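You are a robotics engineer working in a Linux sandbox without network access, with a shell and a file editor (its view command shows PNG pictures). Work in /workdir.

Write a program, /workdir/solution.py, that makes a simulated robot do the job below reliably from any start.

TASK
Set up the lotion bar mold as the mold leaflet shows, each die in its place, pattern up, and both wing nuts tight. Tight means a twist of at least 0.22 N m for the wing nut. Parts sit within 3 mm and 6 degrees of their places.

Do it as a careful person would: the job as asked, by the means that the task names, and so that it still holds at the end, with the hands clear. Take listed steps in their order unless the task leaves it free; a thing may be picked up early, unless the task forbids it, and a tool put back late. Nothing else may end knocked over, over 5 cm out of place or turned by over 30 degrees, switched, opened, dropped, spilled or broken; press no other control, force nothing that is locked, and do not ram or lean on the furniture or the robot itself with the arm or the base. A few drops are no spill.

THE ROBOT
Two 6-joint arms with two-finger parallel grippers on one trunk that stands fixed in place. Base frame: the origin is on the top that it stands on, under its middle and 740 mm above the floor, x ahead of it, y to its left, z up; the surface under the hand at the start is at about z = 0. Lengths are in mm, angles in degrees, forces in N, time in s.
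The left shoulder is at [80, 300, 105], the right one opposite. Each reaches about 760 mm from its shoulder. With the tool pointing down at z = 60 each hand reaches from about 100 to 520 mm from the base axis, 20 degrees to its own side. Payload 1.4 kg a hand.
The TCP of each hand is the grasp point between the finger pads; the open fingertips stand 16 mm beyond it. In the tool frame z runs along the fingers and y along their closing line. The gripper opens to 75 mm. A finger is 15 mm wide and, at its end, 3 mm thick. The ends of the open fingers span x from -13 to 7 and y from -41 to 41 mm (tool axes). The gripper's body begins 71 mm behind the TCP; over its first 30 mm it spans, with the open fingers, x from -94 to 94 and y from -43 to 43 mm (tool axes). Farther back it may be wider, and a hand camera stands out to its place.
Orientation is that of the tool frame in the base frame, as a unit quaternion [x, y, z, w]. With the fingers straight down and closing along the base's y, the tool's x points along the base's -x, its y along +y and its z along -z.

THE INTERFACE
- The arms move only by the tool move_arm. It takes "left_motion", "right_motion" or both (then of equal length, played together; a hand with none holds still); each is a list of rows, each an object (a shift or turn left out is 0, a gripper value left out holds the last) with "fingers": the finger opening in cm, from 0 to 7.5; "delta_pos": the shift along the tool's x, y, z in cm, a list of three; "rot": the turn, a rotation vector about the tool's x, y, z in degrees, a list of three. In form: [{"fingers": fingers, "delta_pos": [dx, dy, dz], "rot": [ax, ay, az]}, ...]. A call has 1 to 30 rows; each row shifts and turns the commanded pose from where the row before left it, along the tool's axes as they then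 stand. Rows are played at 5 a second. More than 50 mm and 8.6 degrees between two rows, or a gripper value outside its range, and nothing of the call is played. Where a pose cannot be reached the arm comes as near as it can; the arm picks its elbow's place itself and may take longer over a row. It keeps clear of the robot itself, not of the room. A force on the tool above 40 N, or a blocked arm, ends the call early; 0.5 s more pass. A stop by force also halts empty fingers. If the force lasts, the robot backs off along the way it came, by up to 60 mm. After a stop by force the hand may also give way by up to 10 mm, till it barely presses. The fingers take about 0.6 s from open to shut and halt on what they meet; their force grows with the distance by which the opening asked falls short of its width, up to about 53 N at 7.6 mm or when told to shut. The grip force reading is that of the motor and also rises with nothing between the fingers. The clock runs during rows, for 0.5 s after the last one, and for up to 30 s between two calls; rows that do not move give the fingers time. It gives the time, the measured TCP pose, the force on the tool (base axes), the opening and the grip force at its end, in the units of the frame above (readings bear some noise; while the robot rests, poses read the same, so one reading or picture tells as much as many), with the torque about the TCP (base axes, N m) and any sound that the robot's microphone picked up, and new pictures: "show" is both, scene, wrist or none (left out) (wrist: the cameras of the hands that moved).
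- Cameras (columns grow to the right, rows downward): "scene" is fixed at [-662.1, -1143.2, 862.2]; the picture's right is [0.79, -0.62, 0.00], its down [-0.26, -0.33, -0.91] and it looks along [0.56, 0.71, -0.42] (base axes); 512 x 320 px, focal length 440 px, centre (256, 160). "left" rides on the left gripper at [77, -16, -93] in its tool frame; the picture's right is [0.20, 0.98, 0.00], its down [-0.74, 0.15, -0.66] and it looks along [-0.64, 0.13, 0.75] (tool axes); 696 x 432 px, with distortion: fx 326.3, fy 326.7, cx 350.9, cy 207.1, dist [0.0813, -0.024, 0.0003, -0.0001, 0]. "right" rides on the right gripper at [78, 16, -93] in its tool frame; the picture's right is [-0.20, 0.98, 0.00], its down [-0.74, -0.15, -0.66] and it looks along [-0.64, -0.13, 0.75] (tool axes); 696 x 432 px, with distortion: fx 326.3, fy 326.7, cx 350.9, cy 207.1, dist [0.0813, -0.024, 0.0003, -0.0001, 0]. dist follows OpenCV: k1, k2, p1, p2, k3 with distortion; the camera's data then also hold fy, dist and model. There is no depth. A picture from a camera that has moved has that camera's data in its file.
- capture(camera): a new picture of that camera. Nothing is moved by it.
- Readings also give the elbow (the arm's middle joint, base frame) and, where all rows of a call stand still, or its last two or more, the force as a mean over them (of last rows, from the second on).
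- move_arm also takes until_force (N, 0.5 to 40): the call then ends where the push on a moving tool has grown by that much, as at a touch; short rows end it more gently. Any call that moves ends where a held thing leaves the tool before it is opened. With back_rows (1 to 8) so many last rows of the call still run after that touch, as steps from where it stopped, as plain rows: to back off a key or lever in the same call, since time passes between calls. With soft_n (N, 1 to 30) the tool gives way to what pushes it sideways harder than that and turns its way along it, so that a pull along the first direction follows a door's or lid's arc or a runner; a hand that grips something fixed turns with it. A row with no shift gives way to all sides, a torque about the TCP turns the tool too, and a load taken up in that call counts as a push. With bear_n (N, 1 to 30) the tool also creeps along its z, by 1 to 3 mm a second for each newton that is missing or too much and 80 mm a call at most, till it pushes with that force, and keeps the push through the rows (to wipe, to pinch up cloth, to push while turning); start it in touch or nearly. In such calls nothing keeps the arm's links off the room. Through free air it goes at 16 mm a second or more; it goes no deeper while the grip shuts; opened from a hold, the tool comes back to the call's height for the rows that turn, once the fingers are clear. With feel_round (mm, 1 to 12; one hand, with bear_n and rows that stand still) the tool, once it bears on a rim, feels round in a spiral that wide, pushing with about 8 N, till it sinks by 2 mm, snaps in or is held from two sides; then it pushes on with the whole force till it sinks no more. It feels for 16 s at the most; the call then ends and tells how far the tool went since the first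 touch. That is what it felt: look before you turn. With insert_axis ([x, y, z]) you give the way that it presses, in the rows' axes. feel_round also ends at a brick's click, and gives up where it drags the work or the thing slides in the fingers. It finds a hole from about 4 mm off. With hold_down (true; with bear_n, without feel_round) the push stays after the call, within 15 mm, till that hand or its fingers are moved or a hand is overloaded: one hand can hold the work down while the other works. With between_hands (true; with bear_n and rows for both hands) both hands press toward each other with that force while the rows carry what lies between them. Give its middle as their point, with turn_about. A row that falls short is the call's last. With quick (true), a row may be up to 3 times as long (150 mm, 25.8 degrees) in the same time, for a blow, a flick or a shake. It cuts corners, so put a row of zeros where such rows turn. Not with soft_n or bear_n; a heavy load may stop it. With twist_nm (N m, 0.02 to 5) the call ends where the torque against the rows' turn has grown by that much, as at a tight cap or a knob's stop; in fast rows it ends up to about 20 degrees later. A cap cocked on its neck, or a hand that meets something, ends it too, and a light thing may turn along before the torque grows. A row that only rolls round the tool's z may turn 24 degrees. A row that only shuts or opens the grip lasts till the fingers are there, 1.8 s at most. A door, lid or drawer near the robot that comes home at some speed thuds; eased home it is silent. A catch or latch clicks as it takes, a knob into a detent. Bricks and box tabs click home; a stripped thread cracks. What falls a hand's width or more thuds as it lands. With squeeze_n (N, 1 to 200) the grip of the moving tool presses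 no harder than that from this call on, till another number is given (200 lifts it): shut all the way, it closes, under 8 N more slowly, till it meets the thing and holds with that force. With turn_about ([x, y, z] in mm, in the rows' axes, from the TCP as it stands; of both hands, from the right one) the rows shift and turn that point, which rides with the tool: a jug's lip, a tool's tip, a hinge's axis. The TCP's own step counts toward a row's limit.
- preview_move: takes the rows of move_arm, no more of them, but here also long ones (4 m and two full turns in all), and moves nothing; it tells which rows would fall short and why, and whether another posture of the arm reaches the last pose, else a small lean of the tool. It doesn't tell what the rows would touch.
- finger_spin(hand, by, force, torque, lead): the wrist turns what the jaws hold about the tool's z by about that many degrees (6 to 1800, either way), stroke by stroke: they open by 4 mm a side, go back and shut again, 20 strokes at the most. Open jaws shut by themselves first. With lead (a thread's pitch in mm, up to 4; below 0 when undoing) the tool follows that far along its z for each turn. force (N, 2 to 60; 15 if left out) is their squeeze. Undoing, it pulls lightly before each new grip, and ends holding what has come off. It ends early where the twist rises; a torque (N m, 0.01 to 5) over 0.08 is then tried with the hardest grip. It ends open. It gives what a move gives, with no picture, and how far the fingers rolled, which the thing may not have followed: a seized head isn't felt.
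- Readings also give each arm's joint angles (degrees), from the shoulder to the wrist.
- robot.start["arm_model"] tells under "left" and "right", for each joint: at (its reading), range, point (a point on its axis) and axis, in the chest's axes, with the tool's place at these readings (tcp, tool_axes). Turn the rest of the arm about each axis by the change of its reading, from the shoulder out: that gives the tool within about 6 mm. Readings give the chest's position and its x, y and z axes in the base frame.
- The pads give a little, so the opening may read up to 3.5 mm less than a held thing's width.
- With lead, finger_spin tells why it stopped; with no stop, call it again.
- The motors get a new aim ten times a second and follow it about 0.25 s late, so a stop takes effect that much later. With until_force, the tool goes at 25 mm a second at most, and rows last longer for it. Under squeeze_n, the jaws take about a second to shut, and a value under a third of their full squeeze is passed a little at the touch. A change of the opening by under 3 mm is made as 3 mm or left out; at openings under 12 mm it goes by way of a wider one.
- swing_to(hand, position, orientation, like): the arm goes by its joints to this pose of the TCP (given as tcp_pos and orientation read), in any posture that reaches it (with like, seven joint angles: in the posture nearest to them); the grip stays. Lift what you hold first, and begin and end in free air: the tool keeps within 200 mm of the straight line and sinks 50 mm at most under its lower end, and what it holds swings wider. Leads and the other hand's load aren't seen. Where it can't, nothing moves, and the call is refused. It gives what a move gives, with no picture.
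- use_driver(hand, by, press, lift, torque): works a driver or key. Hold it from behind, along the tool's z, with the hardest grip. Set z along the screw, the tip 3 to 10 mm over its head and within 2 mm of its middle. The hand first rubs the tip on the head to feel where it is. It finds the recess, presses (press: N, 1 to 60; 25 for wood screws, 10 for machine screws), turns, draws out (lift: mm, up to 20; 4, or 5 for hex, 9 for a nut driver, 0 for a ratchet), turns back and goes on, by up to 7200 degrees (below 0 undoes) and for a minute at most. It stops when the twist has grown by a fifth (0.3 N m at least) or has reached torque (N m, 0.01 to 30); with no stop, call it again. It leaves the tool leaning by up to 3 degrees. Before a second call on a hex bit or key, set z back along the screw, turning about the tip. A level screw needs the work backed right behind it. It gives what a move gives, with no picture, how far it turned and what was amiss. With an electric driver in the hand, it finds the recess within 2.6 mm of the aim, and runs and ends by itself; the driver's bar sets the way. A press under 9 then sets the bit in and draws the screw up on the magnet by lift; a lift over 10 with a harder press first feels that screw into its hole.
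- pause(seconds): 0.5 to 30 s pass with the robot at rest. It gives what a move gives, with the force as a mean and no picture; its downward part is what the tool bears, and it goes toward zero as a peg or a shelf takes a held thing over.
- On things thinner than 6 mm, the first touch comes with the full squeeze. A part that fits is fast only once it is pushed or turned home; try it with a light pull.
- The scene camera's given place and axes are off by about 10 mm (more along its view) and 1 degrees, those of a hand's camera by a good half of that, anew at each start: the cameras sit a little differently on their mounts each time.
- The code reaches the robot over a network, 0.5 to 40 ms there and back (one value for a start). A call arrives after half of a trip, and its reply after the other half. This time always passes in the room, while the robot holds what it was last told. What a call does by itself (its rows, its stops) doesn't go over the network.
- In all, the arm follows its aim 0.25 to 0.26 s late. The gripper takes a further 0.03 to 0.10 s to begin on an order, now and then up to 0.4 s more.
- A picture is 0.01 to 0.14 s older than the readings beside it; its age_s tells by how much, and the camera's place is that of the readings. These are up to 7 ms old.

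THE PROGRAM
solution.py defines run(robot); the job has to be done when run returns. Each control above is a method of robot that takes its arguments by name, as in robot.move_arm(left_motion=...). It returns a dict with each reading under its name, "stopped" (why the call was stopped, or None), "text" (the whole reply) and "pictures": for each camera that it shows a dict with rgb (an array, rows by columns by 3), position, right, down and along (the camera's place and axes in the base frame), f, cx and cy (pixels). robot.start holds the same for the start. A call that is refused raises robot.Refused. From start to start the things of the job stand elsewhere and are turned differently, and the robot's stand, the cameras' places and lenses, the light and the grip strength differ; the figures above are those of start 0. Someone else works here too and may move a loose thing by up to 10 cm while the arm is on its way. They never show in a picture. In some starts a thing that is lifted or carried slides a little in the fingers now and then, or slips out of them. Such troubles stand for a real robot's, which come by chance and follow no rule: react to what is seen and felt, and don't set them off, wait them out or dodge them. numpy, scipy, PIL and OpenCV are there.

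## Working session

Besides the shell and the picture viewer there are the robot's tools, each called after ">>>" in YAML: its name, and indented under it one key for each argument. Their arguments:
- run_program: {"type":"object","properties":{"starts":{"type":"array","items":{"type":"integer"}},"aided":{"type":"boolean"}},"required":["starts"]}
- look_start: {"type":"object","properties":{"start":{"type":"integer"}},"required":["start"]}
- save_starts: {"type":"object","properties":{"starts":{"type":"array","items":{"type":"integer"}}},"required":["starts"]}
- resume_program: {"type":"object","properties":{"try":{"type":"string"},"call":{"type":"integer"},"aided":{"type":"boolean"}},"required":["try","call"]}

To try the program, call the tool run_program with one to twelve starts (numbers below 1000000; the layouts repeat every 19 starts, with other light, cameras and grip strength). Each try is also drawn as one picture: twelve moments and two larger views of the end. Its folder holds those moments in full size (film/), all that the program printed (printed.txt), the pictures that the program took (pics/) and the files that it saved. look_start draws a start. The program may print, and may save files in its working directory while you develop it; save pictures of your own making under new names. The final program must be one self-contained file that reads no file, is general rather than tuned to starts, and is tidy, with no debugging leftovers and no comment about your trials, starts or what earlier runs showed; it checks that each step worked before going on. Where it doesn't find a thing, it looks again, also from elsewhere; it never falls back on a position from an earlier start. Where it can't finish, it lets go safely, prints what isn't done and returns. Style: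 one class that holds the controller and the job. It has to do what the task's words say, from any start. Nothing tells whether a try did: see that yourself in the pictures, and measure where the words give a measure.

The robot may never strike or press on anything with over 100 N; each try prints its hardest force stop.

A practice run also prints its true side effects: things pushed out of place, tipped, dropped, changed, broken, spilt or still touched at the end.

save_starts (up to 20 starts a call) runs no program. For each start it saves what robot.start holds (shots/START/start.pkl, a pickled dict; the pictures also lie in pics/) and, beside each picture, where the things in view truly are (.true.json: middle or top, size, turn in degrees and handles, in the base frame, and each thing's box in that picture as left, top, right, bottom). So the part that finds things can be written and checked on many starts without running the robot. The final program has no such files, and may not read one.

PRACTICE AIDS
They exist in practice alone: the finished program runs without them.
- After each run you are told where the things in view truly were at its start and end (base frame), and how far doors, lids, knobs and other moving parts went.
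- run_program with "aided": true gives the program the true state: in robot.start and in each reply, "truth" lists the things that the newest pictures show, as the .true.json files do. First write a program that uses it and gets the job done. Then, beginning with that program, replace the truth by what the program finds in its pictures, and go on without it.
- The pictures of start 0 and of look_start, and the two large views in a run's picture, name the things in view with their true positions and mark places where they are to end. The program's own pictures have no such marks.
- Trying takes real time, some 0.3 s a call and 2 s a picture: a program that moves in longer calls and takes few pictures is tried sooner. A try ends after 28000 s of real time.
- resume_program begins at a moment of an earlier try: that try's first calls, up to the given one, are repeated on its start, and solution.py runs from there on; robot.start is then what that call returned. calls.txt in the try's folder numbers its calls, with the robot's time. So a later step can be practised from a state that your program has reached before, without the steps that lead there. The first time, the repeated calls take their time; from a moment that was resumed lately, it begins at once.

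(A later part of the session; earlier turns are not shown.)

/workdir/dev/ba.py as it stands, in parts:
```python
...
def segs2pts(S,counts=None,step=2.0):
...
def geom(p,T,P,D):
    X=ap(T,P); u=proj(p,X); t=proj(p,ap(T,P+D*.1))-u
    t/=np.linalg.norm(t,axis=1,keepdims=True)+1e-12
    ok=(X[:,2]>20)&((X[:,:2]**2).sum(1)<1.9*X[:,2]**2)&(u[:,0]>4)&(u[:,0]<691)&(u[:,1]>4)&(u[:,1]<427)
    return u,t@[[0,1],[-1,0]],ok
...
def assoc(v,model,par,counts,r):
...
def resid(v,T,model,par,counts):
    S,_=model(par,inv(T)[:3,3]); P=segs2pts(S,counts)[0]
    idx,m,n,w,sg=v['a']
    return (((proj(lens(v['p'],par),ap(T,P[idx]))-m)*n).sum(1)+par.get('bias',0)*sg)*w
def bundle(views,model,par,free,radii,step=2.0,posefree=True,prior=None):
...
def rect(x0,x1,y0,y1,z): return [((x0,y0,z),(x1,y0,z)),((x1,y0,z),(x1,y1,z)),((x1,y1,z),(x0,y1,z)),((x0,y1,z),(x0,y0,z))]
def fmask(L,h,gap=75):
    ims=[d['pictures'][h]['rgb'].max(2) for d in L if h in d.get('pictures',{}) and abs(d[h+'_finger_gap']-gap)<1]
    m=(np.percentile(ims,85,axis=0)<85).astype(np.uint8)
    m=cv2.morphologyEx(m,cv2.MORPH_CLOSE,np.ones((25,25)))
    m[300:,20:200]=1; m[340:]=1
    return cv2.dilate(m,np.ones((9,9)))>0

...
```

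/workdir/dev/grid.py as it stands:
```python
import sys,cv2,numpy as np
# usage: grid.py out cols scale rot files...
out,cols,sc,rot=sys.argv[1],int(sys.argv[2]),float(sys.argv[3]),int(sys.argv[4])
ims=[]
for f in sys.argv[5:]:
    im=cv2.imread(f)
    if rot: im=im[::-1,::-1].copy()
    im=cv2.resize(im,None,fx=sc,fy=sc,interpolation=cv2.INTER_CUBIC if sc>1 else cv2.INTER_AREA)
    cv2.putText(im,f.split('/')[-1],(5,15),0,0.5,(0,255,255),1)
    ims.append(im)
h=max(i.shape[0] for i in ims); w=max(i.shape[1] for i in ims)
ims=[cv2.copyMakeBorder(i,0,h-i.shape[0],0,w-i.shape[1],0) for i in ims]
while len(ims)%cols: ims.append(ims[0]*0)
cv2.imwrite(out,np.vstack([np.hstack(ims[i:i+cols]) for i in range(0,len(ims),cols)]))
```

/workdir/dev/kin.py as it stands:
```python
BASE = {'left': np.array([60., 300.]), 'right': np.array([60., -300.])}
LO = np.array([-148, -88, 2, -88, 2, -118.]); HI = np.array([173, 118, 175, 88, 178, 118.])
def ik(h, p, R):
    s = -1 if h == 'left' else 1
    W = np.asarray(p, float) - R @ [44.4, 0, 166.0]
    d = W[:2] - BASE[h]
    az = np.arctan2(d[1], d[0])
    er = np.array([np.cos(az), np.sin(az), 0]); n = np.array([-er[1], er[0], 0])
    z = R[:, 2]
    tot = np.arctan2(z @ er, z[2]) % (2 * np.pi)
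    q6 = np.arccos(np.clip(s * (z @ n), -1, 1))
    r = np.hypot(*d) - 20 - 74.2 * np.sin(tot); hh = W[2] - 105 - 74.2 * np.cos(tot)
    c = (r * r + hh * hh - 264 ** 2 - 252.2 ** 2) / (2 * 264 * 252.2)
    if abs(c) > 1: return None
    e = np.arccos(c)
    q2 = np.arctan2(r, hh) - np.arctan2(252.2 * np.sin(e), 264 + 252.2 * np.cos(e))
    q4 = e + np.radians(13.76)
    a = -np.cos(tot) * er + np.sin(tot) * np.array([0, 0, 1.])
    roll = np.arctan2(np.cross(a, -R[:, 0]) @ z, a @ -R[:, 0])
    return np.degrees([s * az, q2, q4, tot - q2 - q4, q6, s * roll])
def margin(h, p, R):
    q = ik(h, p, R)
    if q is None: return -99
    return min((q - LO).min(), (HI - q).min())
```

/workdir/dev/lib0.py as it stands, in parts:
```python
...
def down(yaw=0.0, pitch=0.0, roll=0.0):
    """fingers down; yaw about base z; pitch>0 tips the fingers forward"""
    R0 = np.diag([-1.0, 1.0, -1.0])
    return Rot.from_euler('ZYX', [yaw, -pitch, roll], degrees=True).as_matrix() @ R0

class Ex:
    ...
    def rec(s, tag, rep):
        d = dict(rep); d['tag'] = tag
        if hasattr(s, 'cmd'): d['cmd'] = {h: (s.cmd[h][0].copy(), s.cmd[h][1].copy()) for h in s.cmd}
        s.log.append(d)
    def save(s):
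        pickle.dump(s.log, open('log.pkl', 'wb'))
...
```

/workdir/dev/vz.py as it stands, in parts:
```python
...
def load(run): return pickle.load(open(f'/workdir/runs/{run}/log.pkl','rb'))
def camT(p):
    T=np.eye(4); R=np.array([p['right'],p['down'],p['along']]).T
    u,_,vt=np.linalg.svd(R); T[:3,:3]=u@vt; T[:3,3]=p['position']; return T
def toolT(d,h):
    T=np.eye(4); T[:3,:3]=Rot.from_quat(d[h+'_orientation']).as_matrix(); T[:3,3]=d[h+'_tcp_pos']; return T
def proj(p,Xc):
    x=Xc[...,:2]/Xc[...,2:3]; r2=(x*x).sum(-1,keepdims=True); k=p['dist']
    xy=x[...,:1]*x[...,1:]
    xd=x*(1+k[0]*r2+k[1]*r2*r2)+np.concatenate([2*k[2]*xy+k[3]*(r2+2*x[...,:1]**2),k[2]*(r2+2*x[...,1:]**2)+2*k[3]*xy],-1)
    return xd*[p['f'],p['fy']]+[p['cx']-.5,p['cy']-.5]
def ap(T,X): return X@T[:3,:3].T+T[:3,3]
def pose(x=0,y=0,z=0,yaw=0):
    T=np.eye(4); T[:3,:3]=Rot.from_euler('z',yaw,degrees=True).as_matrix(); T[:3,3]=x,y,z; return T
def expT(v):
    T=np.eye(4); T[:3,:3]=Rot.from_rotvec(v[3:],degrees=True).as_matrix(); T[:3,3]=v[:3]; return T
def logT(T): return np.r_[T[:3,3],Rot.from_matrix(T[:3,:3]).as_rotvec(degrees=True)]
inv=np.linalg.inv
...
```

>>> run_program:
  starts: [3,4,8,13]
  aided: true

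```text
start 3: the program ran to its end; ended at 71 s after 53 calls; force stops 0; side effects: none; picture: runs/005_start3/film.png
truly, at the start (base frame, mm): mold plate middle [334.0, 129.0, 43.0], turned 22.0 degrees; honeycomb die middle [219.0, -239.0, 12.0], turned -89.0 degrees; flower die middle [221.0, -327.0, 12.0], turned -89.0 degrees; leaf die middle [217.0, -151.0, 12.0], turned -89.0 degrees; grooved side wall middle [260.0, 481.0, 28.0], turned -108.0 degrees; grooved side wall middle [326.0, 459.0, 28.0], turned -108.0 degrees; divider middle [377.0, -137.0, 25.0], turned -89.0 degrees; divider middle [378.0, -203.0, 25.0], turned -89.0 degrees; divider middle [380.0, -269.0, 25.0], turned -89.0 degrees; divider middle [381.0, -335.0, 25.0], turned -89.0 degrees; clamp frame middle [411.0, 431.0, 19.0], turned -108.0 degrees; wing nut middle [293.0, -187.0, 16.0], turned -89.0 degrees; wing nut middle [295.0, -287.0, 16.0], turned -89.0 degrees; mold die tray middle [299.0, -237.0, 7.0], turned -89.0 degrees; mold wall tray middle [340.0, 454.0, 8.0], turned -108.0 degrees; mold leaflet middle [637.0, 330.0, 133.0], turned -90.0 degrees
truly, at the end (base frame, mm): mold plate middle [309.0, 171.0, 43.0], turned -1.0 degrees; honeycomb die middle [219.0, -239.0, 12.0], turned -89.0 degrees; flower die middle [221.0, -327.0, 12.0], turned -89.0 degrees; leaf die middle [217.0, -151.0, 12.0], turned -89.0 degrees; grooved side wall middle [260.0, 481.0, 28.0], turned -108.0 degrees; grooved side wall middle [326.0, 459.0, 28.0], turned -108.0 degrees; divider middle [377.0, -137.0, 25.0], turned -89.0 degrees; divider middle [378.0, -203.0, 25.0], turned -89.0 degrees; divider middle [380.0, -269.0, 25.0], turned -89.0 degrees;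 divider middle [381.0, -335.0, 25.0], turned -89.0 degrees; clamp frame middle [411.0, 431.0, 19.0], turned -108.0 degrees; wing nut middle [293.0, -187.0, 16.0], turned -89.0 degrees; wing nut middle [295.0, -287.0, 16.0], turned -89.0 degrees; mold die tray middle [299.0, -237.0, 7.0], turned -89.0 degrees; stick leaflet middle [637.0, -120.0, 133.0], turned -90.0 degrees; mold wall tray middle [340.0, 454.0, 8.0], turned -108.0 degrees
stud left t 61.5 cmd [224.6  84.8  55. ] err [0.2 0.1 0.1] [ 0.  -0.1 -0.2] F [0.5, 0.8, 1.2] T [0.04, 0.04, -0.07] gap 75.0 q [44.1, 5.3, 0.0, 115.2, 59.5, 90.1, 65.9] None
shut left t 63.5 cmd [224.6  84.8  55. ] err [-2.5  5.1 -0.5] [ 1.2  0.5 -0.2] F [0.6, 0.3, 0.9] T [0.27, 0.11, 0.01] gap 7.6 q [44.0, 5.3, 0.0, 115.3, 60.6, 90.5, 65.8] None
drag left t 65.0 cmd [209.6 121.9  55. ] err [  6.5 -16.1   1.9] [-4.  -1.6  0. ] F [2.1, -7.9, 2.2] T [0.29, -0.03, -0.08] gap 7.6 q [40.7, -2.7, 0.0, 123.0, 55.8, 87.9, 62.9] None
drag left t 66.5 cmd [194.6 159.   55. ] err [  4.4 -14.9   2. ] [-4.2 -0.2  0. ] F [-0.6, -5.6, 4.5] T [0.33, -0.01, -0.17] gap 7.6 q [35.4, -10.0, 0.0, 129.7, 57.7, 86.7, 57.5] None
drag left t 67.9 cmd [179.6 196.1  55. ] err [  8.7 -14.6   2.4] [-3.9 -1.5  0.7] F [2.3, -7.8, 6.7] T [0.39, 0.01, -0.07] gap 7.6 q [28.7, -18.1, 0.0, 135.4, 59.5, 87.3, 51.5] None
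open left t 69.8 cmd [179.6 196.1  55. ] err [ 1.4 -2.   0.4] [-0.5  0.1  0.3] F [-0.3, 0.2, -0.1] T [-0.04, 0.02, 0.03] gap 74.5 q [28.5, -17.8, 0.0, 135.5, 62.2, 89.6, 50.8] None
up left t 70.8 cmd [179.6 196.1 125. ] err [-0.8 -1.6 -1.3] [-0.3  0.4 -0.1] F [-1.2, 1.3, -1.4] T [-0.01, 0.0, -0.02] gap 74.5 q [28.9, -19.6, 0.0, 121.1, 78.7, 89.6, 50.7] None

start 4: the program ran to its end; ended at 70 s after 54 calls; force stops 0; side effects: none; picture: runs/005_start4/film.png
truly, at the start (base frame, mm): mold plate middle [338.0, 135.0, 43.0], turned -155.0 degrees; honeycomb die middle [270.0, -210.0, 12.0], turned -78.0 degrees; flower die middle [289.0, -296.0, 12.0], turned -78.0 degrees; leaf die middle [251.0, -124.0, 12.0], turned -78.0 degrees; grooved side wall middle [254.0, 434.0, 28.0], turned -68.0 degrees; grooved side wall middle [319.0, 460.0, 28.0], turned -68.0 degrees; divider middle [405.0, -79.0, 25.0], turned -78.0 degrees; divider middle [419.0, -143.0, 25.0], turned -78.0 degrees; divider middle [433.0, -208.0, 25.0], turned -78.0 degrees; divider middle [447.0, -272.0, 25.0], turned -78.0 degrees; clamp frame middle [403.0, 494.0, 19.0], turned -68.0 degrees; wing nut middle [332.0, -145.0, 16.0], turned -78.0 degrees; wing nut middle [354.0, -243.0, 16.0], turned -78.0 degrees; mold die tray middle [348.0, -193.0, 7.0], turned -78.0 degrees; mold wall tray middle [333.0, 466.0, 8.0], turned -68.0 degrees; mold leaflet middle [637.0, 330.0, 133.0], turned -90.0 degrees
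truly, at the end (base frame, mm): mold plate middle [313.0, 168.0, 43.0], turned -174.0 degrees; honeycomb die middle [270.0, -210.0, 12.0], turned -78.0 degrees; flower die middle [289.0, -296.0, 12.0], turned -78.0 degrees; leaf die middle [251.0, -124.0, 12.0], turned -78.0 degrees; grooved side wall middle [254.0, 434.0, 28.0], turned -68.0 degrees; grooved side wall middle [319.0, 460.0, 28.0], turned -68.0 degrees; divider middle [405.0, -79.0, 25.0], turned -78.0 degrees; divider middle [419.0, -143.0, 25.0], turned -78.0 degrees; divider middle [433.0, -208.0, 25.0], turned -78.0 degrees; divider middle [447.0, -272.0, 25.0], turned -78.0 degrees; clamp frame middle [403.0, 494.0, 19.0], turned -68.0 degrees; wing nut middle [332.0, -145.0, 16.0], turned -78.0 degrees; wing nut middle [354.0, -243.0, 16.0], turned -78.0 degrees; mold die tray middle [348.0, -193.0, 7.0], turned -78.0 degrees; stick leaflet middle [637.0, -120.0, 133.0], turned -90.0 degrees; mold wall tray middle [333.0, 466.0, 8.0], turned -68.0 degrees
stud left t 61.4 cmd [231.1  85.1  55. ] err [1.2 0.6 1.5] [-0.1 -0.  -0.3] F [0.8, -0.1, 1.8] T [0.02, 0.03, -0.05] gap 75.0 q [42.8, 5.7, 0.0, 114.4, 59.8, 90.0, 67.5] None
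shut left t 63.3 cmd [231.1  85.1  55. ] err [-1.8  3.7  0.7] [0.8 0.4 0.1] F [-0.1, 0.3, 0.0] T [0.3, 0.14, -0.03] gap 7.3 q [42.8, 5.7, 0.0, 114.6, 60.6, 90.3, 67.9] None
drag left t 64.6 cmd [214.2 121.4  55. ] err [  9.2 -17.9   3. ] [-4.6 -2.1  0.2] F [1.4, -7.5, 4.9] T [0.36, -0.15, -0.18] gap 7.3 q [39.8, -2.3, 0.0, 122.5, 55.3, 87.8, 65.1] None
drag left t 66.0 cmd [197.2 157.6  55. ] err [ 14.4 -22.2   4.6] [-5.8 -2.9  0.7] F [3.4, -8.2, 5.3] T [0.25, -0.1, -0.1] gap 7.6 q [35.2, -10.3, 0.0, 129.3, 55.3, 87.0, 61.0] None
drag left t 67.3 cmd [180.3 193.9  55. ] err [ 18.2 -26.6   5.6] [-7.4 -3.8  1. ] F [1.6, -9.4, 9.1] T [0.26, -0.2, -0.09] gap 7.3 q [28.8, -18.5, 0.0, 135.2, 56.4, 85.3, 55.0] None
open left t 69.2 cmd [180.3 193.9  55. ] err [ 4.7 -5.7  0.5] [-1.4 -0.9  0.4] F [1.0, -1.6, -0.5] T [0.06, 0.08, -0.01] gap 74.8 q [28.7, -18.2, 0.0, 135.7, 61.0, 89.2, 54.1] None
up left t 70.1 cmd [180.3 193.9 125. ] err [-1.1 -1.3  1.6] [-0.3  0.2 -0.2] F [-1.4, 1.6, -2.0] T [-0.05, -0.02, 0.01] gap 74.5 q [28.8, -19.8, 0.0, 120.6, 79.3, 89.6, 53.6] None

start 8: the program ran to its end; ended at 71 s after 54 calls; force stops 0; side effects: none; picture: runs/005_start8/film.png
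truly, at the start (base frame, mm): mold plate middle [266.0, 131.0, 43.0], turned -144.0 degrees; honeycomb die middle [256.0, -190.0, 12.0], turned -104.0 degrees; flower die middle [235.0, -275.0, 12.0], turned -104.0 degrees; leaf die middle [278.0, -104.0, 12.0], turned -104.0 degrees; grooved side wall middle [278.0, 471.0, 28.0], turned -102.0 degrees; grooved side wall middle [347.0, 457.0, 28.0], turned -102.0 degrees; divider middle [436.0, -133.0, 25.0], turned -104.0 degrees; divider middle [420.0, -197.0, 25.0], turned -104.0 degrees; divider middle [403.0, -261.0, 25.0], turned -104.0 degrees; divider middle [387.0, -325.0, 25.0], turned -104.0 degrees; clamp frame middle [435.0, 439.0, 19.0], turned -102.0 degrees; wing nut middle [341.0, -160.0, 16.0], turned -104.0 degrees; wing nut middle [317.0, -257.0, 16.0], turned -104.0 degrees; mold die tray middle [334.0, -209.0, 7.0], turned -104.0 degrees; mold wall tray middle [362.0, 454.0, 8.0], turned -102.0 degrees; mold leaflet middle [636.0, 345.0, 133.0], turned -90.0 degrees
truly, at the end (base frame, mm): mold plate middle [223.0, 172.0, 43.0], turned -170.0 degrees; honeycomb die middle [256.0, -190.0, 12.0], turned -104.0 degrees; flower die middle [235.0, -275.0, 12.0], turned -104.0 degrees; leaf die middle [278.0, -104.0, 12.0], turned -104.0 degrees; grooved side wall middle [278.0, 471.0, 28.0], turned -102.0 degrees; grooved side wall middle [347.0, 457.0, 28.0], turned -102.0 degrees; divider middle [436.0, -133.0, 25.0], turned -104.0 degrees; divider middle [420.0, -197.0, 25.0], turned -104.0 degrees; divider middle [403.0, -261.0, 25.0], turned -104.0 degrees; divider middle [387.0, -325.0, 25.0], turned -104.0 degrees; clamp frame middle [435.0, 439.0, 19.0], turned -102.0 degrees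; wing nut middle [341.0, -160.0, 16.0], turned -104.0 degrees; wing nut middle [317.0, -257.0, 16.0], turned -104.0 degrees; mold die tray middle [334.0, -209.0, 7.0], turned -104.0 degrees; stick leaflet middle [637.0, -120.0, 133.0], turned -90.0 degrees; mold wall tray middle [362.0, 454.0, 8.0], turned -102.0 degrees
stud left t 62.2 cmd [170.5  61.6  55. ] err [2.  0.3 0.8] [ 0.1 -0.1 -0.3] F [0.2, 0.1, 2.2] T [0.04, 0.0, 0.01] gap 74.6 q [55.1, -0.4, 0.0, 121.0, 59.5, 90.1, 90.9] None
shut left t 64.1 cmd [170.5  61.6  55. ] err [ 3.1 -1.2  0.1] [-0.2 -0.4 -0.3] F [-0.6, 3.1, 0.0] T [-0.35, -0.17, 0.06] gap 7.6 q [55.2, -0.4, 0.0, 121.1, 58.9, 90.2, 90.9] None
drag left t 65.5 cmd [147.  94.  55.] err [ 3.7 -4.3 -0.2] [-1.1 -0.7  0. ] F [1.1, -4.6, -0.5] T [0.19, -0.17, 0.0] gap 7.6 q [55.6, -9.7, 0.0, 129.6, 58.8, 89.9, 91.6] None
drag left t 66.8 cmd [123.5 126.4  55. ] err [ 6.7 -4.  -0.3] [-0.7 -1.3  0. ] F [4.2, -3.7, 0.9] T [-0.12, 0.09, 0.01] gap 7.6 q [55.7, -18.9, 0.0, 136.3, 61.4, 90.7, 91.7] None
drag left t 68.1 cmd [100.  158.7  55. ] err [10.8 -7.3  1. ] [-1.5 -2.4  0.4] F [4.6, -5.9, 0.0] T [0.08, 0.26, -0.02] gap 7.6 q [56.3, -29.7, 0.0, 142.0, 65.0, 91.3, 92.7] None
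open left t 70.0 cmd [100.  158.7  55. ] err [ 4.2 -3.   1.7] [-0.6 -0.9 -0.1] F [1.9, -0.9, 1.2] T [0.0, 0.0, -0.02] gap 74.9 q [56.6, -29.8, 0.0, 141.9, 66.8, 90.5, 92.5] None
up left t 70.9 cmd [100.  158.7 125. ] err [0.9 1.7 0.4] [ 0.4 -0.4 -0.4] F [-0.2, 1.1, -1.3] T [-0.02, -0.05, -0.02] gap 74.9 q [56.6, -30.1, 0.0, 126.4, 83.8, 90.5, 92.2] None

start 13: the program ran to its end; ended at 70 s after 53 calls; force stops 0; side effects: none; picture: runs/005_start13/film.png
truly, at the start (base frame, mm): mold plate middle [342.0, 95.0, 43.0], turned -39.0 degrees; honeycomb die middle [249.0, -224.0, 12.0], turned -86.0 degrees; flower die middle [255.0, -312.0, 12.0], turned -86.0 degrees; leaf die middle [243.0, -137.0, 12.0], turned -86.0 degrees; grooved side wall middle [247.0, 435.0, 28.0], turned -75.0 degrees; grooved side wall middle [315.0, 453.0, 28.0], turned -75.0 degrees; divider middle [402.0, -115.0, 25.0], turned -86.0 degrees; divider middle [407.0, -181.0, 25.0], turned -86.0 degrees; divider middle [411.0, -246.0, 25.0], turned -86.0 degrees; divider middle [416.0, -312.0, 25.0], turned -86.0 degrees; clamp frame middle [402.0, 475.0, 19.0], turned -75.0 degrees; wing nut middle [321.0, -169.0, 16.0], turned -86.0 degrees; wing nut middle [327.0, -269.0, 16.0], turned -86.0 degrees; mold die tray middle [329.0, -219.0, 7.0], turned -86.0 degrees; mold wall tray middle [329.0, 456.0, 8.0], turned -75.0 degrees; mold leaflet middle [623.0, 322.0, 133.0], turned -88.0 degrees
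truly, at the end (base frame, mm): mold plate middle [302.0, 65.0, 43.0], turned -16.0 degrees; honeycomb die middle [249.0, -224.0, 12.0], turned -86.0 degrees; flower die middle [255.0, -312.0, 12.0], turned -86.0 degrees; leaf die middle [243.0, -137.0, 12.0], turned -86.0 degrees; grooved side wall middle [247.0, 435.0, 28.0], turned -75.0 degrees; grooved side wall middle [315.0, 453.0, 28.0], turned -75.0 degrees; divider middle [402.0, -115.0, 25.0], turned -86.0 degrees; divider middle [407.0, -181.0, 25.0], turned -86.0 degrees; divider middle [411.0, -246.0, 25.0], turned -86.0 degrees; divider middle [416.0, -312.0, 25.0], turned -86.0 degrees; clamp frame middle [402.0, 475.0, 19.0], turned -75.0 degrees; wing nut middle [321.0, -169.0, 16.0], turned -86.0 degrees; wing nut middle [327.0, -269.0, 16.0], turned -86.0 degrees; mold die tray middle [329.0, -219.0, 7.0], turned -86.0 degrees; stick leaflet middle [637.0, -120.0, 133.0], turned -90.0 degrees; mold wall tray middle [329.0, 456.0, 8.0], turned -75.0 degrees
stud left t 60.9 cmd [250.3 169.3  55. ] err [-0.4 -0.3  1.9] [-0.3 -0.   0.3] F [-0.1, -1.5, 1.7] T [0.03, 0.02, 0.03] gap 74.8 q [35.1, 2.6, 0.0, 117.6, 59.6, 89.8, -3.6] None
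shut left t 63.0 cmd [250.3 169.3  55. ] err [-2.2 -1.1  1.2] [-0.4  0.4  0.2] F [-1.7, 0.6, 1.0] T [0.06, -0.11, -0.02] gap 7.4 q [35.3, 2.6, 0.0, 117.8, 59.6, 89.5, -3.5] None
drag left t 64.4 cmd [225.1 138.2  55. ] err [0.4 6.8 1.7] [ 1.7 -0.1 -0.3] F [3.7, 3.3, 2.7] T [-0.36, 0.16, 0.04] gap 7.7 q [43.3, 3.0, 0.0, 117.5, 60.7, 91.3, 4.0] None
drag left t 65.7 cmd [200.  107.1  55. ] err [ 3.9 11.6  2.8] [ 3.  -0.9 -0.3] F [5.6, 3.8, 5.3] T [-0.29, 0.24, 0.15] gap 7.7 q [51.2, 4.2, 0.0, 116.0, 61.5, 92.6, 11.9] None
drag left t 67.2 cmd [174.8  76.   55. ] err [ 7.9 15.4  3.9] [ 3.6 -2.2 -0.9] F [5.2, 6.3, 8.1] T [-0.41, 0.24, 0.14] gap 7.6 q [58.8, 6.3, 0.0, 113.4, 62.2, 93.8, 18.9] None
open left t 69.2 cmd [174.8  76.   55. ] err [1.1 1.7 1.1] [ 0.4 -0.4 -0. ] F [-0.9, 1.3, 0.6] T [0.02, -0.03, 0.0] gap 75.0 q [59.3, 6.6, 0.0, 113.5, 60.1, 90.5, 20.3] None
up left t 70.1 cmd [174.8  76.  125. ] err [ 1.7  1.2 -0.2] [ 0.2 -0.3 -0. ] F [0.7, -0.3, -1.4] T [-0.01, -0.05, -0.02] gap 75.0 q [59.2, 4.4, 0.0, 100.0, 75.6, 90.4, 20.2] None
```

```bash
cd /workdir/dev; cat > t7.py <<'EOF'
from ba import *
def clean(q,c):
    S=rect(-q['ox'],q['ox'],-q['oy'],q['oy'],0)+rect(-85,85,-47,-33,q['lz'])
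    for s in(-1,1):
        o=np.array([s*q['sp'],0,0]); d=(c-o)*[1,1,0]; l=np.linalg.norm(d); d/=l; t=np.array([-d[1],d[0],0])
        for k in(-1,1):
            for r,z0,z1 in((q['sr'],6,66),):
                e=o+r*(k*t*np.sqrt(max(0,1-(r/l)**2))+d*r/l); S.append((e+[0,0,z0],e+[0,0,z1],l>25))
    return S,[]
par=dict(ox=129.3,oy=49.7,lz=.3,sp=110,sr=4,bias=0)
if __name__=='__main__':
  out={}
  for s in(3,4,8,13):
    L=load(f'005_start{s}'); M=fmask(L,'left')
    t=[t for t in L[0]['truth'] if t['name']=='mold plate'][0]; T0=pose(*t['centre'][:2],12,t['yaw'])
    V=[]
    for i,d in enumerate(L):
      if d['tag'] in('plate','rep'):
        p=d['pictures']['left']; T=inv(camT(p))@T0
        im=cv2.GaussianBlur(p['rgb'].astype(np.float32),(0,0),1); ng=np.clip((im[...,0]/im[...,1]-.78)/.2,0,1); lb=np.clip((im[...,2]/im[...,0]-1.3)/.3,0,1)
        P,D,I,_=segs2pts(rect(-130,130,-50,50,0),None,6); O=np.cross(D,[0,0,1]); best=(-1e9,)
        Q=np.array([(x,y,0) for x in range(-80,81,8) for y in(-45,-35)],float)
        G=np.array([(x,y,0) for x in range(-36,37,3) for y in range(-36,37,3)],float)
        def look(img,X,T2):
            X=(X[None]+G[:,None]).reshape(-1,3); u,n,ok=geom(p,T2,X,X*0+1); u=np.clip(u,0,[695,431]).astype(int)
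            return img[u[:,1],u[:,0]].reshape(len(G),-1),(ok&~M[u[:,1],u[:,0]]).reshape(len(G),-1)
        for yaw in range(-6,7,2):
            T2=T@pose(0,0,0,yaw); a,ok=look(ng,P-3*O,T2); b,ok2=look(ng,P+4*O,T2); c,ok3=look(lb,Q,T2)
            sc=((a-b-.2)*(ok&ok2)).sum(1)+((c-.2)*ok3).sum(1); j=sc.argmax()
            if sc[j]>best[0]: best=(sc[j],T2@pose(*G[j]))
        V.append(dict(p=p,T=best[1],mask=M,d=d,i=i,prev=L[i-1]))
    bundle(V,lambda q,c:(clean(q,c)[0][:4],[]),par,[],[12,8,5],4)
    bundle(V,clean,par,[],[5,4,3],3)
    c=bundle([v for v in V if v['rms']<.2],clean,par,['ox','oy','lz','sr','bias'],[3,2])
    print(s,[round(float(v['rms']),2) for v in V])
    out[s]=[]
    for v in V:
        assoc(v,clean,par,c,2); r0=resid(v,v['T'],clean,par,c)
        J=np.array([(resid(v,v['T']@expT(np.eye(6)[j]*1e-3),clean,par,c)-r0)/1e-3 for j in range(6)]).T
        w=1/(1+(r0/.3)**2)
        out[s].append(dict(T=v['T'],H=J.T@(J*w[:,None])/.5**2,rms=v['rms'],tag=v['d']['tag'],tool=toolT(v['d'],'left'),cam=camT(v['p']),q=np.delete(v['d']['left_joint angles'],2),qp=np.delete(v['prev']['left_joint angles'],2),T0=T0,F=v['d']['left_contact_force']))
  pickle.dump(out,open('kincal.pkl','wb'))
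EOF
time python3 t7.py
cat > t8.py <<'EOF'
from ba import *
np.set_printoptions(suppress=True,linewidth=160,precision=2)
D=pickle.load(open('kincal.pkl','rb'))
def chain(q,h='left'):
    s=-1 if h=='left' else 1
    q=np.radians(q); az=s*q[0]; er=np.array([np.cos(az),np.sin(az),0]); n=np.array([-er[1],er[0],0]); ez=np.array([0,0,1.])
    dr=lambda a:np.sin(a)*er+np.cos(a)*ez
    p0=np.array([60,-300.*s,64]); p1=p0+20*er+41*ez; p2=p1+264*dr(q[1]); p3=p2+252.2*dr(q[1]+q[2]-np.radians(13.76)); t=q[1]+q[2]+q[3]
    p4=p3+74.2*dr(t); a=dr(t-np.pi/2); z=np.sin(q[4])*dr(t)+s*np.cos(q[4])*n
    return np.array([p0,p1,p2,p3,p4,p4]),np.array([s*ez,n,n,n,-s*a,s*z])
def corr(q,dq):
    P,A=chain(q); T=np.eye(4)
    for p,a,d in zip(P,A,dq):
        E=expT(np.r_[0,0,0,a*d]); E[:3,3]=p-E[:3,:3]@p; T=T@E
    return T
def grav(q,tool):
    P,A=chain(q); ms=[(1.4,(P[1]+P[2])/2,2),(1.0,(P[2]+P[3])/2,3),(.8,P[4],4),(.7,ap(tool,np.array([35,0,-100.])),6)]
    return np.array([sum(A[j]@np.cross((c-P[j])/1000,[0,0,-9.81*m]) for m,c,k in ms if j<k) for j in range(6)])
if __name__=='__main__':
  for s,V in D.items():
    V=[v for v in V if v['rms']<.16]
    print('start',s,len(V))
    for mode in('off','off+grav','off+grav+base','off+grav+back'):
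        def errs(x):
            E=[]
            for v in V:
                dq=x[:6].copy()
                if 'grav' in mode: dq+=x[16:22]*grav(v['q'],v['tool'])
                if 'back' in mode: dq+=x[22:28]*np.tanh((v['q']-v['qp'])/.5)
                Tc=corr(v['q'],dq)@v['cam']@expT(x[6:12])
                if 'base' in mode: Tc=expT(np.r_[0,0,0,x[22:24],0])@Tc
                E.append(logT(inv(v['T'])@inv(Tc)@v['T0']@pose(*x[12:16])))
            return np.array(E)
        Ws=[np.linalg.cholesky(inv(inv(v['H'])+np.diag([.4,.4,.4,.1,.1,.1])**2)).T for v in V]
        pr=np.r_[[3]*6,6,6,8,.7,.7,.7,.4,.4,3,.3,[1]*6,[.5]*6]
        f=lambda x:np.r_[np.concatenate([W@e for W,e in zip(Ws,errs(x))]),x/pr]
        r=least_squares(f,np.zeros(28),loss='soft_l1'); x=r.x; E=errs(x)
        print(' ',mode,'cost %.0f'%r.cost,'sd',E.std(0),'\n     dq',x[:6],'cam',x[6:12],'pl',x[12:16],'\n     g',x[16:22],'b',x[22:])
    print(np.array([e for e,v in zip(E,V) if v['tag']=='rep']).std(0))
EOF
time python3 t8.py
```

```text
{'ox': (129.46, 0.03), 'oy': (49.72, 0.01), 'lz': (0.27, 0.02), 'sr': (3.98, 0.01), 'bias': (-0.01, 0.01)} med 0.08496038546356138
3 [0.1, 0.09, 0.06, 0.07, 0.12, 0.1, 0.1, 0.09, 0.33, 0.07, 0.09, 0.53, 0.08, 0.08, 0.08, 0.09, 0.07, 0.09, 0.1, 0.09, 0.08, 0.57, 0.28, 0.09, 0.09, 0.09, 0.09, 0.08, 0.08, 0.09, 0.09]
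{'ox': (129.52, 0.04), 'oy': (49.75, 0.01), 'lz': (0.34, 0.03), 'sr': (3.98, 0.01), 'bias': (0.01, 0.01)} med 0.09473108810015216
4 [0.53, 0.4, 0.25, 0.07, 0.1, 0.42, 0.1, 0.1, 0.09, 0.08, 0.07, 0.07, 0.09, 0.09, 0.25, 0.08, 0.09, 0.35, 0.28, 0.48, 0.15, 0.12, 0.13, 0.34, 0.41, 0.11, 0.13, 0.11, 0.42, 0.1, 0.1, 0.35]
{'ox': (129.64, 0.02), 'oy': (49.73, 0.01), 'lz': (0.44, 0.03), 'sr': (3.97, 0.01), 'bias': (0.03, 0.01)} med 0.08812790122385641
8 [0.3, 1.08, 0.07, 0.06, 0.14, 0.08, 0.13, 0.11, 0.07, 0.08, 0.49, 0.53, 0.08, 0.12, 0.31, 0.11, 0.11, 0.12, 0.29, 0.29, 0.11, 0.08, 0.1, 0.14, 0.07, 0.09, 0.09, 0.08, 0.08, 0.08, 0.09, 0.08]
{'ox': (129.51, 0.03), 'oy': (49.68, 0.01), 'lz': (0.24, 0.03), 'sr': (3.96, 0.01), 'bias': (0.0, 0.01)} med 0.07109943958397964
13 [0.07, 0.07, 0.08, 0.7, 0.09, 0.07, 0.07, 0.08, 0.07, 0.18, 0.24, 0.26, 0.06, 0.06, 0.06, 0.09, 0.08, 0.08, 0.31, 0.06, 0.07, 0.06, 0.29, 0.08, 0.07, 0.28, 0.08, 0.07, 0.06, 0.33, 0.31]
start 3 27
  off cost 101 sd [0.57 0.52 0.34 0.13 0.14 0.12] 
     dq [ 0.37 -0.41 -0.32 -2.21  0.79 -1.94] cam [ 1.85 10.04 -7.01 -0.29 -0.13 -0.15] pl [10.09 -2.57 13.91 -0.48] 
     g [0. 0. 0. 0. 0. 0.] b [0. 0. 0. 0. 0. 0.]
  off+grav cost 91 sd [0.59 0.49 0.25 0.17 0.13 0.12] 
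     dq [ 0.63 -1.72  3.65 -3.19  0.72 -2.27] cam [ 1.52 10.76 -7.29 -0.12 -0.1  -0.1 ] pl [ 7.06 -1.19 11.07 -1.09] 
     g [-0.    0.06 -0.46  0.39  0.34  0.41] b [0. 0. 0. 0. 0. 0.]
  off+grav+base cost 90 sd [0.59 0.5  0.23 0.16 0.12 0.12] 
     dq [ 0.64 -1.27  3.3  -3.14  0.62 -2.27] cam [ 1.55 10.31 -7.12 -0.11 -0.09 -0.09] pl [ 6.37 -1.23 10.52 -1.12] 
     g [ 0.    0.07 -0.42  0.44  0.48  0.53] b [-0.12 -0.37  0.    0.    0.    0.  ]
  off+grav+back cost 75 sd [0.54 0.36 0.24 0.16 0.12 0.1 ] 
     dq [ 0.47 -1.59  3.27 -3.19  0.7  -2.36] cam [ 1.45  9.33 -6.01 -0.13 -0.11 -0.09] pl [ 8.12 -1.18  9.08 -1.02] 
     g [-0.    0.06 -0.41  0.32  0.35  0.39] b [-0.1  -0.01 -0.01 -0.03 -0.04 -0.  ]
[0.32 0.3  0.14 0.02 0.05 0.07]
start 4 20
  off cost 194 sd [2.36 1.45 2.31 0.36 0.43 0.26] 
     dq [ 1.86 -1.04  0.08 -2.71 -1.52 -0.4 ] cam [ 2.71  2.34  2.95  0.07 -0.12 -0.19] pl [-1.1  12.51 13.5  -1.96] 
     g [0. 0. 0. 0. 0. 0.] b [0. 0. 0. 0. 0. 0.]
  off+grav cost 185 sd [2.43 1.47 2.34 0.38 0.47 0.25] 
     dq [ 1.08 -3.37  5.32 -4.36 -1.56 -0.99] cam [ 2.31  4.39  1.67 -0.   -0.22 -0.23] pl [-1.36  4.99 10.55 -1.8 ] 
     g [-0.    0.12 -0.46 -0.21  0.03 -0.05] b [0. 0. 0. 0. 0. 0.]
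  off+grav+base cost 181 sd [2.41 1.46 2.38 0.36 0.45 0.25] 
     dq [ 0.76 -1.86  4.16 -3.9  -1.86 -0.92] cam [ 2.48  3.57  1.93 -0.02 -0.2  -0.21] pl [-1.28  4.19 10.95 -1.45] 
     g [ 0.    0.13 -0.38 -0.16  0.22 -0.16] b [-0.32 -1.12  0.    0.    0.    0.  ]
  off+grav+back cost 177 sd [2.52 1.32 2.31 0.34 0.45 0.25] 
     dq [ 1.2  -3.22  4.69 -3.89 -1.49 -0.79] cam [ 2.52  2.69  3.54 -0.06 -0.23 -0.26] pl [-1.33  5.77 10.23 -1.7 ] 
     g [-0.    0.11 -0.45 -0.45 -0.15 -0.09] b [ 0.    0.01  0.02 -0.03 -0.12 -0.  ]
[0.48 0.41 0.2  0.04 0.05 0.08]
start 8 25
  off cost 894 sd [5.78 3.43 5.47 2.71 3.65 2.11] 
     dq [-2.2  -0.58 -4.27  5.47 -2.17  0.91] cam [-6.57  4.46  7.35  0.21  0.39  0.47] pl [ 0.23 -0.66 32.41  0.57] 
     g [0. 0. 0. 0. 0. 0.] b [0. 0. 0. 0. 0. 0.]
  off+grav cost 860 sd [5.93 2.51 4.88 3.08 3.33 2.03] 
     dq [-1.61 -0.43  1.19  7.48 -1.38  2.19] cam [-4.4   9.05  4.67 -0.51 -0.22 -0.2 ] pl [ 0.27 -1.21 41.19  1.41] 
     g [-0.    0.03 -1.4   1.33 -2.57  0.58] b [0. 0. 0. 0. 0. 0.]
  off+grav+base cost 827 sd [6.02 2.18 4.44 2.81 3.19 2.01] 
     dq [ 1.21  0.05 13.26 14.33  1.02  3.34] cam [-6.77 24.42 -6.04 -1.02 -0.31 -0.26] pl [ 0.02 -0.75 83.02 -0.18] 
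     g [-0.   -0.85 -5.22  1.89 -5.93  1.7 ] b [0.17 4.01 0.   0.   0.   0.  ]
  off+grav+back cost 853 sd [5.91 2.37 4.81 3.08 3.35 2.  ] 
     dq [-1.64  0.18  1.94 10.11 -1.4   2.14] cam [-4.26  9.01  4.24 -0.43 -0.19 -0.19] pl [ 0.26 -1.09 51.59  1.39] 
     g [ 0.   -0.02 -2.16  2.11 -2.3   0.36] b [-0.1  -0.01  0.07  0.07 -0.1  -0.05]
[0.22 0.25 0.3  0.03 0.04 0.06]
start 13 22
  off cost 60 sd [0.48 0.59 0.57 0.11 0.15 0.15] 
     dq [-0.52  0.45  0.69  0.2   0.61  1.3 ] cam [ 1.69  2.51 -3.53  0.28  0.69  0.28] pl [-0.55 -0.1   3.05  0.85] 
     g [0. 0. 0. 0. 0. 0.] b [0. 0. 0. 0. 0. 0.]
  off+grav cost 50 sd [0.34 0.6  0.5  0.12 0.13 0.15] 
     dq [-0.49  0.34 -0.72  0.24  0.63  1.22] cam [ 1.84  0.01 -1.93  0.77  0.77  0.34] pl [-0.28 -0.1   0.04  0.74] 
     g [-0.    0.01  0.26  0.67  1.   -0.52] b [0. 0. 0. 0. 0. 0.]
  off+grav+base cost 47 sd [0.32 0.6  0.34 0.12 0.13 0.14] 
     dq [-0.73 -0.11 -0.63  0.24  0.31  1.29] cam [ 1.95 -0.04 -1.72  0.81  0.81  0.34] pl [-0.16 -0.1   2.09  1.07] 
     g [-0.    0.02  0.27  0.73  1.   -0.6 ] b [0.43 0.06 0.   0.   0.   0.  ]
  off+grav+back cost 44 sd [0.34 0.54 0.48 0.12 0.12 0.14] 
     dq [-0.52  0.28 -0.67  0.21  0.63  1.13] cam [ 1.65  0.79 -2.56  0.78  0.76  0.34] pl [-0.2  -0.09  1.    0.68] 
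     g [ 0.    0.02  0.25  0.61  1.   -0.78] b [-0.08 -0.01  0.01 -0.   -0.02 -0.02]
[0.12 0.5  0.11 0.02 0.02 0.06]
real	0m40.523s
user	1m6.772s
sys	0m0.333s

real	2m6.243s
user	2m5.297s
sys	0m0.042s
```

```bash
cd /workdir/dev && cat > e4.py <<'EOF'
def run(robot):
    e = Ex(robot)
    T = {}
    for t in robot.start['truth']: T.setdefault(t['name'], []).append(t)
    def go(h, p, R, tag='', **k):
        if margin(h, p, R) < 1: print('unreach', tag, p, ik(h, p, R))
        e.go(h, np.array(p, float), R, tag, quiet=True, **k)
    def cap(h, tag):
        e.last = robot.capture(camera=h); e.rec(tag, e.last)
    def pick(h, t, z, dyaw, gap=75):
        p = np.array(t['centre']) * [1, 1, 0]; R = down(t['yaw'] + dyaw)
        go(h, p + [0, 0, 90], R, fingers=gap); go(h, p + [0, 0, z], R, step=15)
        go(h, p + [0, 0, z], R, 'shut', fingers=0, hold=4, show='wrist'); print(t['name'], e.last[h + '_finger_gap'], e.last[h + '_grip_force'])
        go(h, p + [0, 0, 90], R, 'lift', step=15, show='wrist')
        return p, R
    def back(h, p, R, z):
        go(h, p + [0, 0, 90], R); go(h, p + [0, 0, z + 1], R, step=15); go(h, p + [0, 0, z + 1], R, fingers=60, hold=3); go(h, p + [0, 0, 90], R)
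    go('left', [340, 70, 235], down(-90, 45))
    go('right', [340, -40, 170], down(0, 20), fingers=20); cap('left', 'side')
    go('right', [340, -30, 160], down(90, 10), fingers=20); cap('left', 'front')
    go('right', [340, -200, 130], down(0, 0))
    for name, z, dyaw, gap in (('honeycomb die', 24, 180, 70), ('divider', 42, 90, 40), ('wing nut', 24, 180, 50)):
        p, R = pick('right', T[name][0], z, dyaw, gap)
        go('right', [340, -100, 190], down(90, 50))
        go('right', [340, -20, 200], down(90, 105)); cap('left', 'under')
        go('right', [340, -20, 190], down(70, 70)); cap('left', 'under')
        go('right', [340, -60, 170], down(0, 30)); cap('left', 'under')
        back('right', p, R, z)
    go('left', [330, 300, 130], down(0))
    go('right', [340, -150, 225], down(90, 45))
    for name, z in (('grooved side wall', 48), ('clamp frame', 26)):
        p, R = pick('left', T[name][-1], z, 180)
        go('left', [330, 300, 170], down(0, 30))
        go('left', [340, 20, 220], down(-90, 60)); cap('right', 'under')
        go('left', [340, -20, 210], down(-90, 100)); cap('right', 'under')
        go('left', [340, 20, 220], down(-90, 60))
        go('left', [340, 0, 190], down(-10, 30)); cap('right', 'under')
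        go('left', [330, 300, 170], down(0, 30))
        back('left', p, R, z)
    e.save()
EOF
cat lib0.py kin.py e4.py > ../solution.py
```

```text
(no output)
```

>>> run_program:
  starts: [13]
  aided: true

```text
start 13: the program ran to its end; ended at 133 s after 87 calls; force stops 1, the hardest at 40 N; side effects: none; picture: runs/006_start13/film.png
truly, at the start (base frame, mm): mold plate middle [342.0, 95.0, 43.0], turned -39.0 degrees; honeycomb die middle [249.0, -224.0, 12.0], turned -86.0 degrees; flower die middle [255.0, -312.0, 12.0], turned -86.0 degrees; leaf die middle [243.0, -137.0, 12.0], turned -86.0 degrees; grooved side wall middle [247.0, 435.0, 28.0], turned -75.0 degrees; grooved side wall middle [315.0, 453.0, 28.0], turned -75.0 degrees; divider middle [402.0, -115.0, 25.0], turned -86.0 degrees; divider middle [407.0, -181.0, 25.0], turned -86.0 degrees; divider middle [411.0, -246.0, 25.0], turned -86.0 degrees; divider middle [416.0, -312.0, 25.0], turned -86.0 degrees; clamp frame middle [402.0, 475.0, 19.0], turned -75.0 degrees; wing nut middle [321.0, -169.0, 16.0], turned -86.0 degrees; wing nut middle [327.0, -269.0, 16.0], turned -86.0 degrees; mold die tray middle [329.0, -219.0, 7.0], turned -86.0 degrees; mold wall tray middle [329.0, 456.0, 8.0], turned -75.0 degrees; mold leaflet middle [623.0, 322.0, 133.0], turned -88.0 degrees
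truly, at the end (base frame, mm): mold plate middle [342.0, 95.0, 43.0], turned -39.0 degrees; honeycomb die middle [249.0, -224.0, 12.0], turned -86.0 degrees; flower die middle [255.0, -312.0, 12.0], turned -86.0 degrees; leaf die middle [243.0, -137.0, 12.0], turned -86.0 degrees; grooved side wall middle [267.0, 431.0, 28.0], turned -67.0 degrees; grooved side wall middle [320.0, 453.0, 18.0], turned -61.0 degrees; divider middle [402.0, -115.0, 25.0], turned -86.0 degrees; divider middle [407.0, -181.0, 25.0], turned -86.0 degrees; divider middle [411.0, -246.0, 25.0], turned -86.0 degrees; divider middle [416.0, -312.0, 25.0], turned -86.0 degrees; clamp frame middle [436.0, 500.0, 19.0], turned -61.0 degrees; wing nut middle [321.0, -169.0, 16.0], turned -86.0 degrees; wing nut middle [327.0, -269.0, 16.0], turned -86.0 degrees; mold wall tray middle [345.0, 464.0, 8.0], turned -67.0 degrees; mold leaflet middle [625.0, 322.0, 133.0], turned -88.0 degrees; mold die tray middle [329.0, -219.0, 7.0], turned -86.0 degrees
honeycomb die 0.0 38.2
unreach  [340, -20, 200] [  21.12167962   15.73519663  141.80294312 -104.1719241    25.70591131
   33.82170207]
divider 0.0 34.9
unreach  [340, -20, 200] [  21.12167962   15.73519663  141.80294312 -104.1719241    25.70591131
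   33.82170207]
wing nut 0.0 38.7
unreach  [340, -20, 200] [  21.12167962   15.73519663  141.80294312 -104.1719241    25.70591131
   33.82170207]
grooved side wall 10.4 49.8
clamp frame 0.0 38.9
```

```bash
cd /workdir/dev; ls ../runs/006_start13/pics | grep png | tr '\n' ' '; P=../runs/006_start13/pics; F=($(ls $P/*.png | grep -v 000_)); python3 grid.py /workdir/g.png 2 1.0 1 ${F[0]} ${F[1]} ${F[2]} ${F[12]} ${F[19]} ${F[20]}
```

```text
000_left.png 000_right.png 000_scene.png 004_left.png 006_left.png 011_right.png 012_right.png 016_left.png 019_left.png 021_left.png 029_right.png 030_right.png 034_left.png 037_left.png 039_left.png 047_right.png 049_right.png 053_left.png 055_left.png 057_left.png 069_left.png 070_left.png 074_right.png 076_right.png 080_right.png 090_left.png 091_left.png 095_right.png 097_right.png 101_right.png 
```

View /workdir/g.png

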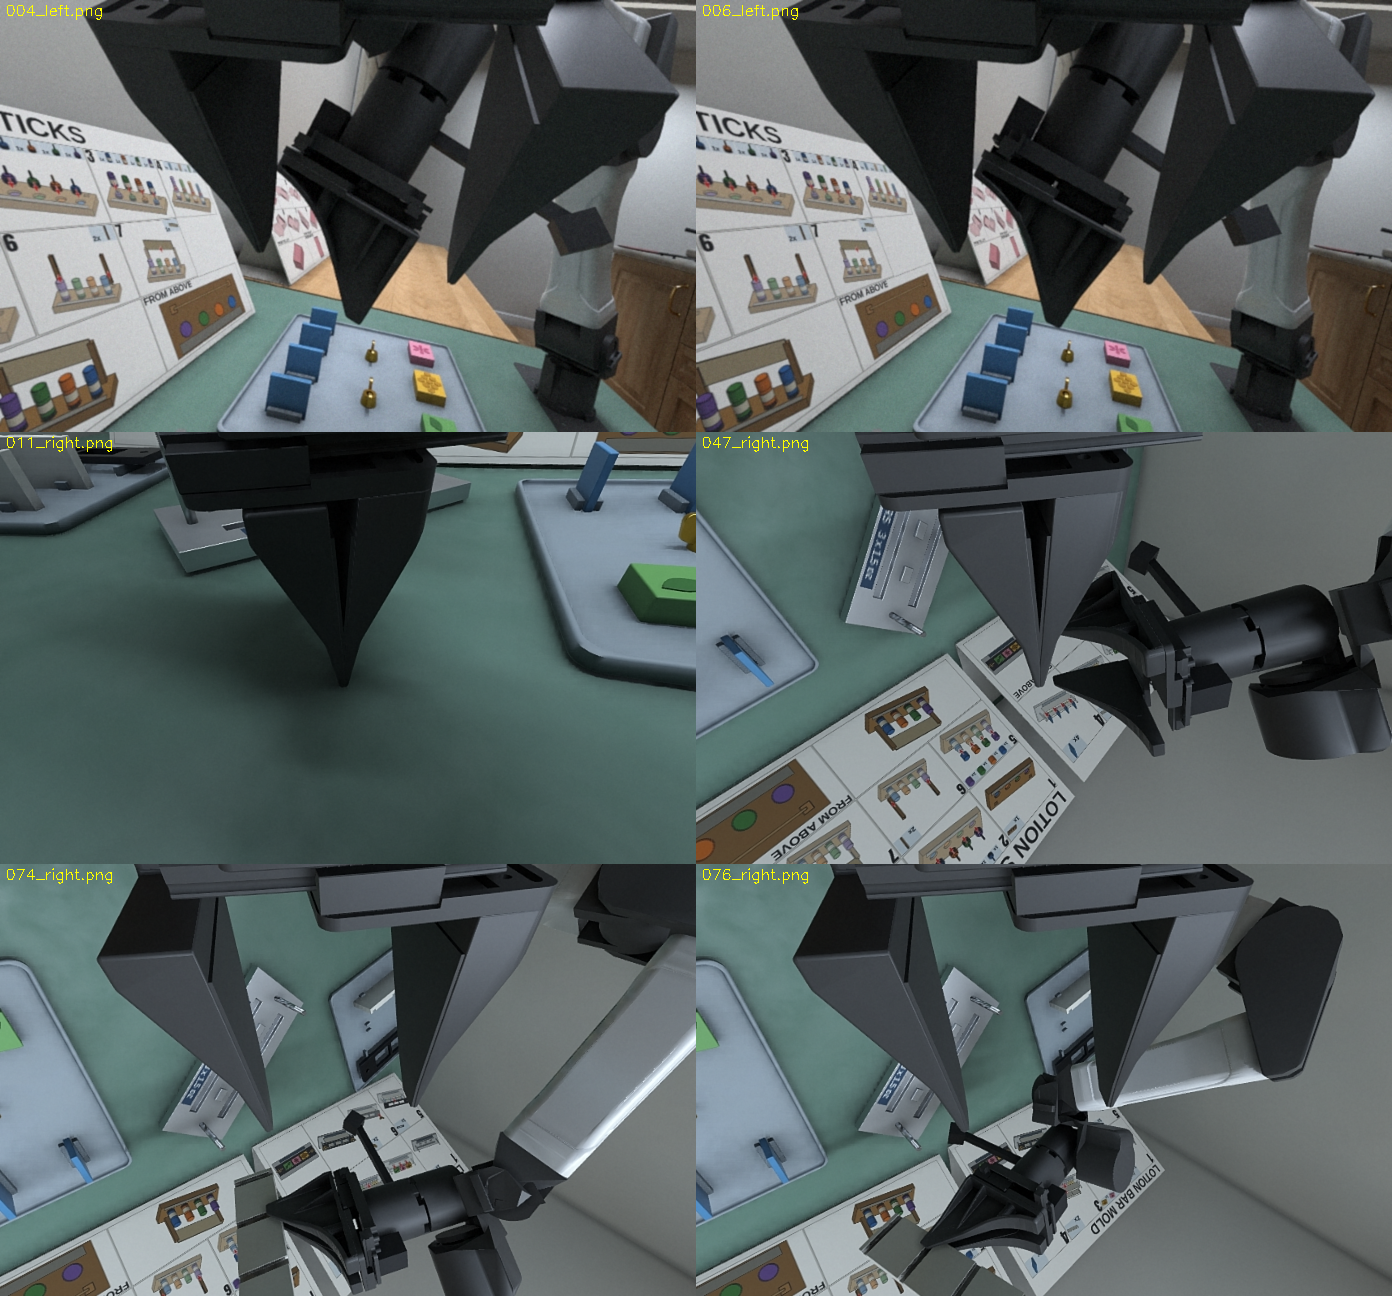

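```bash
cd /workdir/dev; cat > t9.py <<'EOF'
from ba import *
np.set_printoptions(suppress=True,linewidth=160,precision=1)
L=load('004_start3'); p=L[12]['pictures']['left']; C=inv(toolT(L[12],'left'))@camT(p)@expT([1.7,4,-7,0,0,0])
def tri(a,b,s):
    f=lambda X:np.r_[proj(p,ap(inv(C),X+[0,s*37.5,0]))-a,proj(p,ap(inv(C),X+[0,s*12.5,0]))-b]
    r=least_squares(f,[0,0,0.]); return r.x*[1,s,1],round(r.cost,1)
for n,a,b,s in [('Atip',(250,134),(315,146),-1),('Akink',(214,171),(292,184),-1),('Acorner',(62,263),(187,290),-1),('Abase',(32,306),(172,316),-1),('Anear',(145,313),(274,322),-1),('Ain',(216,332),(287,332),-1),
  ('Btip',(441,168),(382,158),1),('Bkink',(457,200),(405,203),1),('Bcorner',(565,313),(473,298),1),('Bink',(429,190),(373,185),1),('Bin',(417,348),(359,343),1)]:
    print(n,*tri(np.array(a),np.array(b),s))
L=load('005_start13'); ims=[]
for i,h in((0,'left'),(3,'left'),(0,'right'),(3,'right')):
    im=(255*(L[i]['pictures'][h]['rgb']/255.)**0.55).astype(np.uint8)[110:300,150:550]
    ims.append(cv2.resize(im,None,fx=2,fy=2,interpolation=cv2.INTER_CUBIC))
save('/workdir/g.png',np.vstack([np.hstack(ims[:2]),np.hstack(ims[2:])]))
EOF
python3 t9.py
```

```text
Atip [10.   2.1 11.5] 0.0
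Akink [  9.3   7.8 -13.8] 0.0
Acorner [  9.3  25.8 -56. ] 55.9
Abase [  9.   25.9 -64.3] 0.2
Anear [ 12.    4.9 -65.5] 0.9
Ain [-40.5   1.7 -40.8] 8.8
Btip [11.  -0.   9.8] 0.0
Bkink [-12.1  18.5  16.8] 31.1
Bcorner [ 13.7  17.9 -54.5] 1.4
Bink [-2.3 -0.2 10.3] 4.2
Bin [-49.9   3.1 -36.1] 0.4
```

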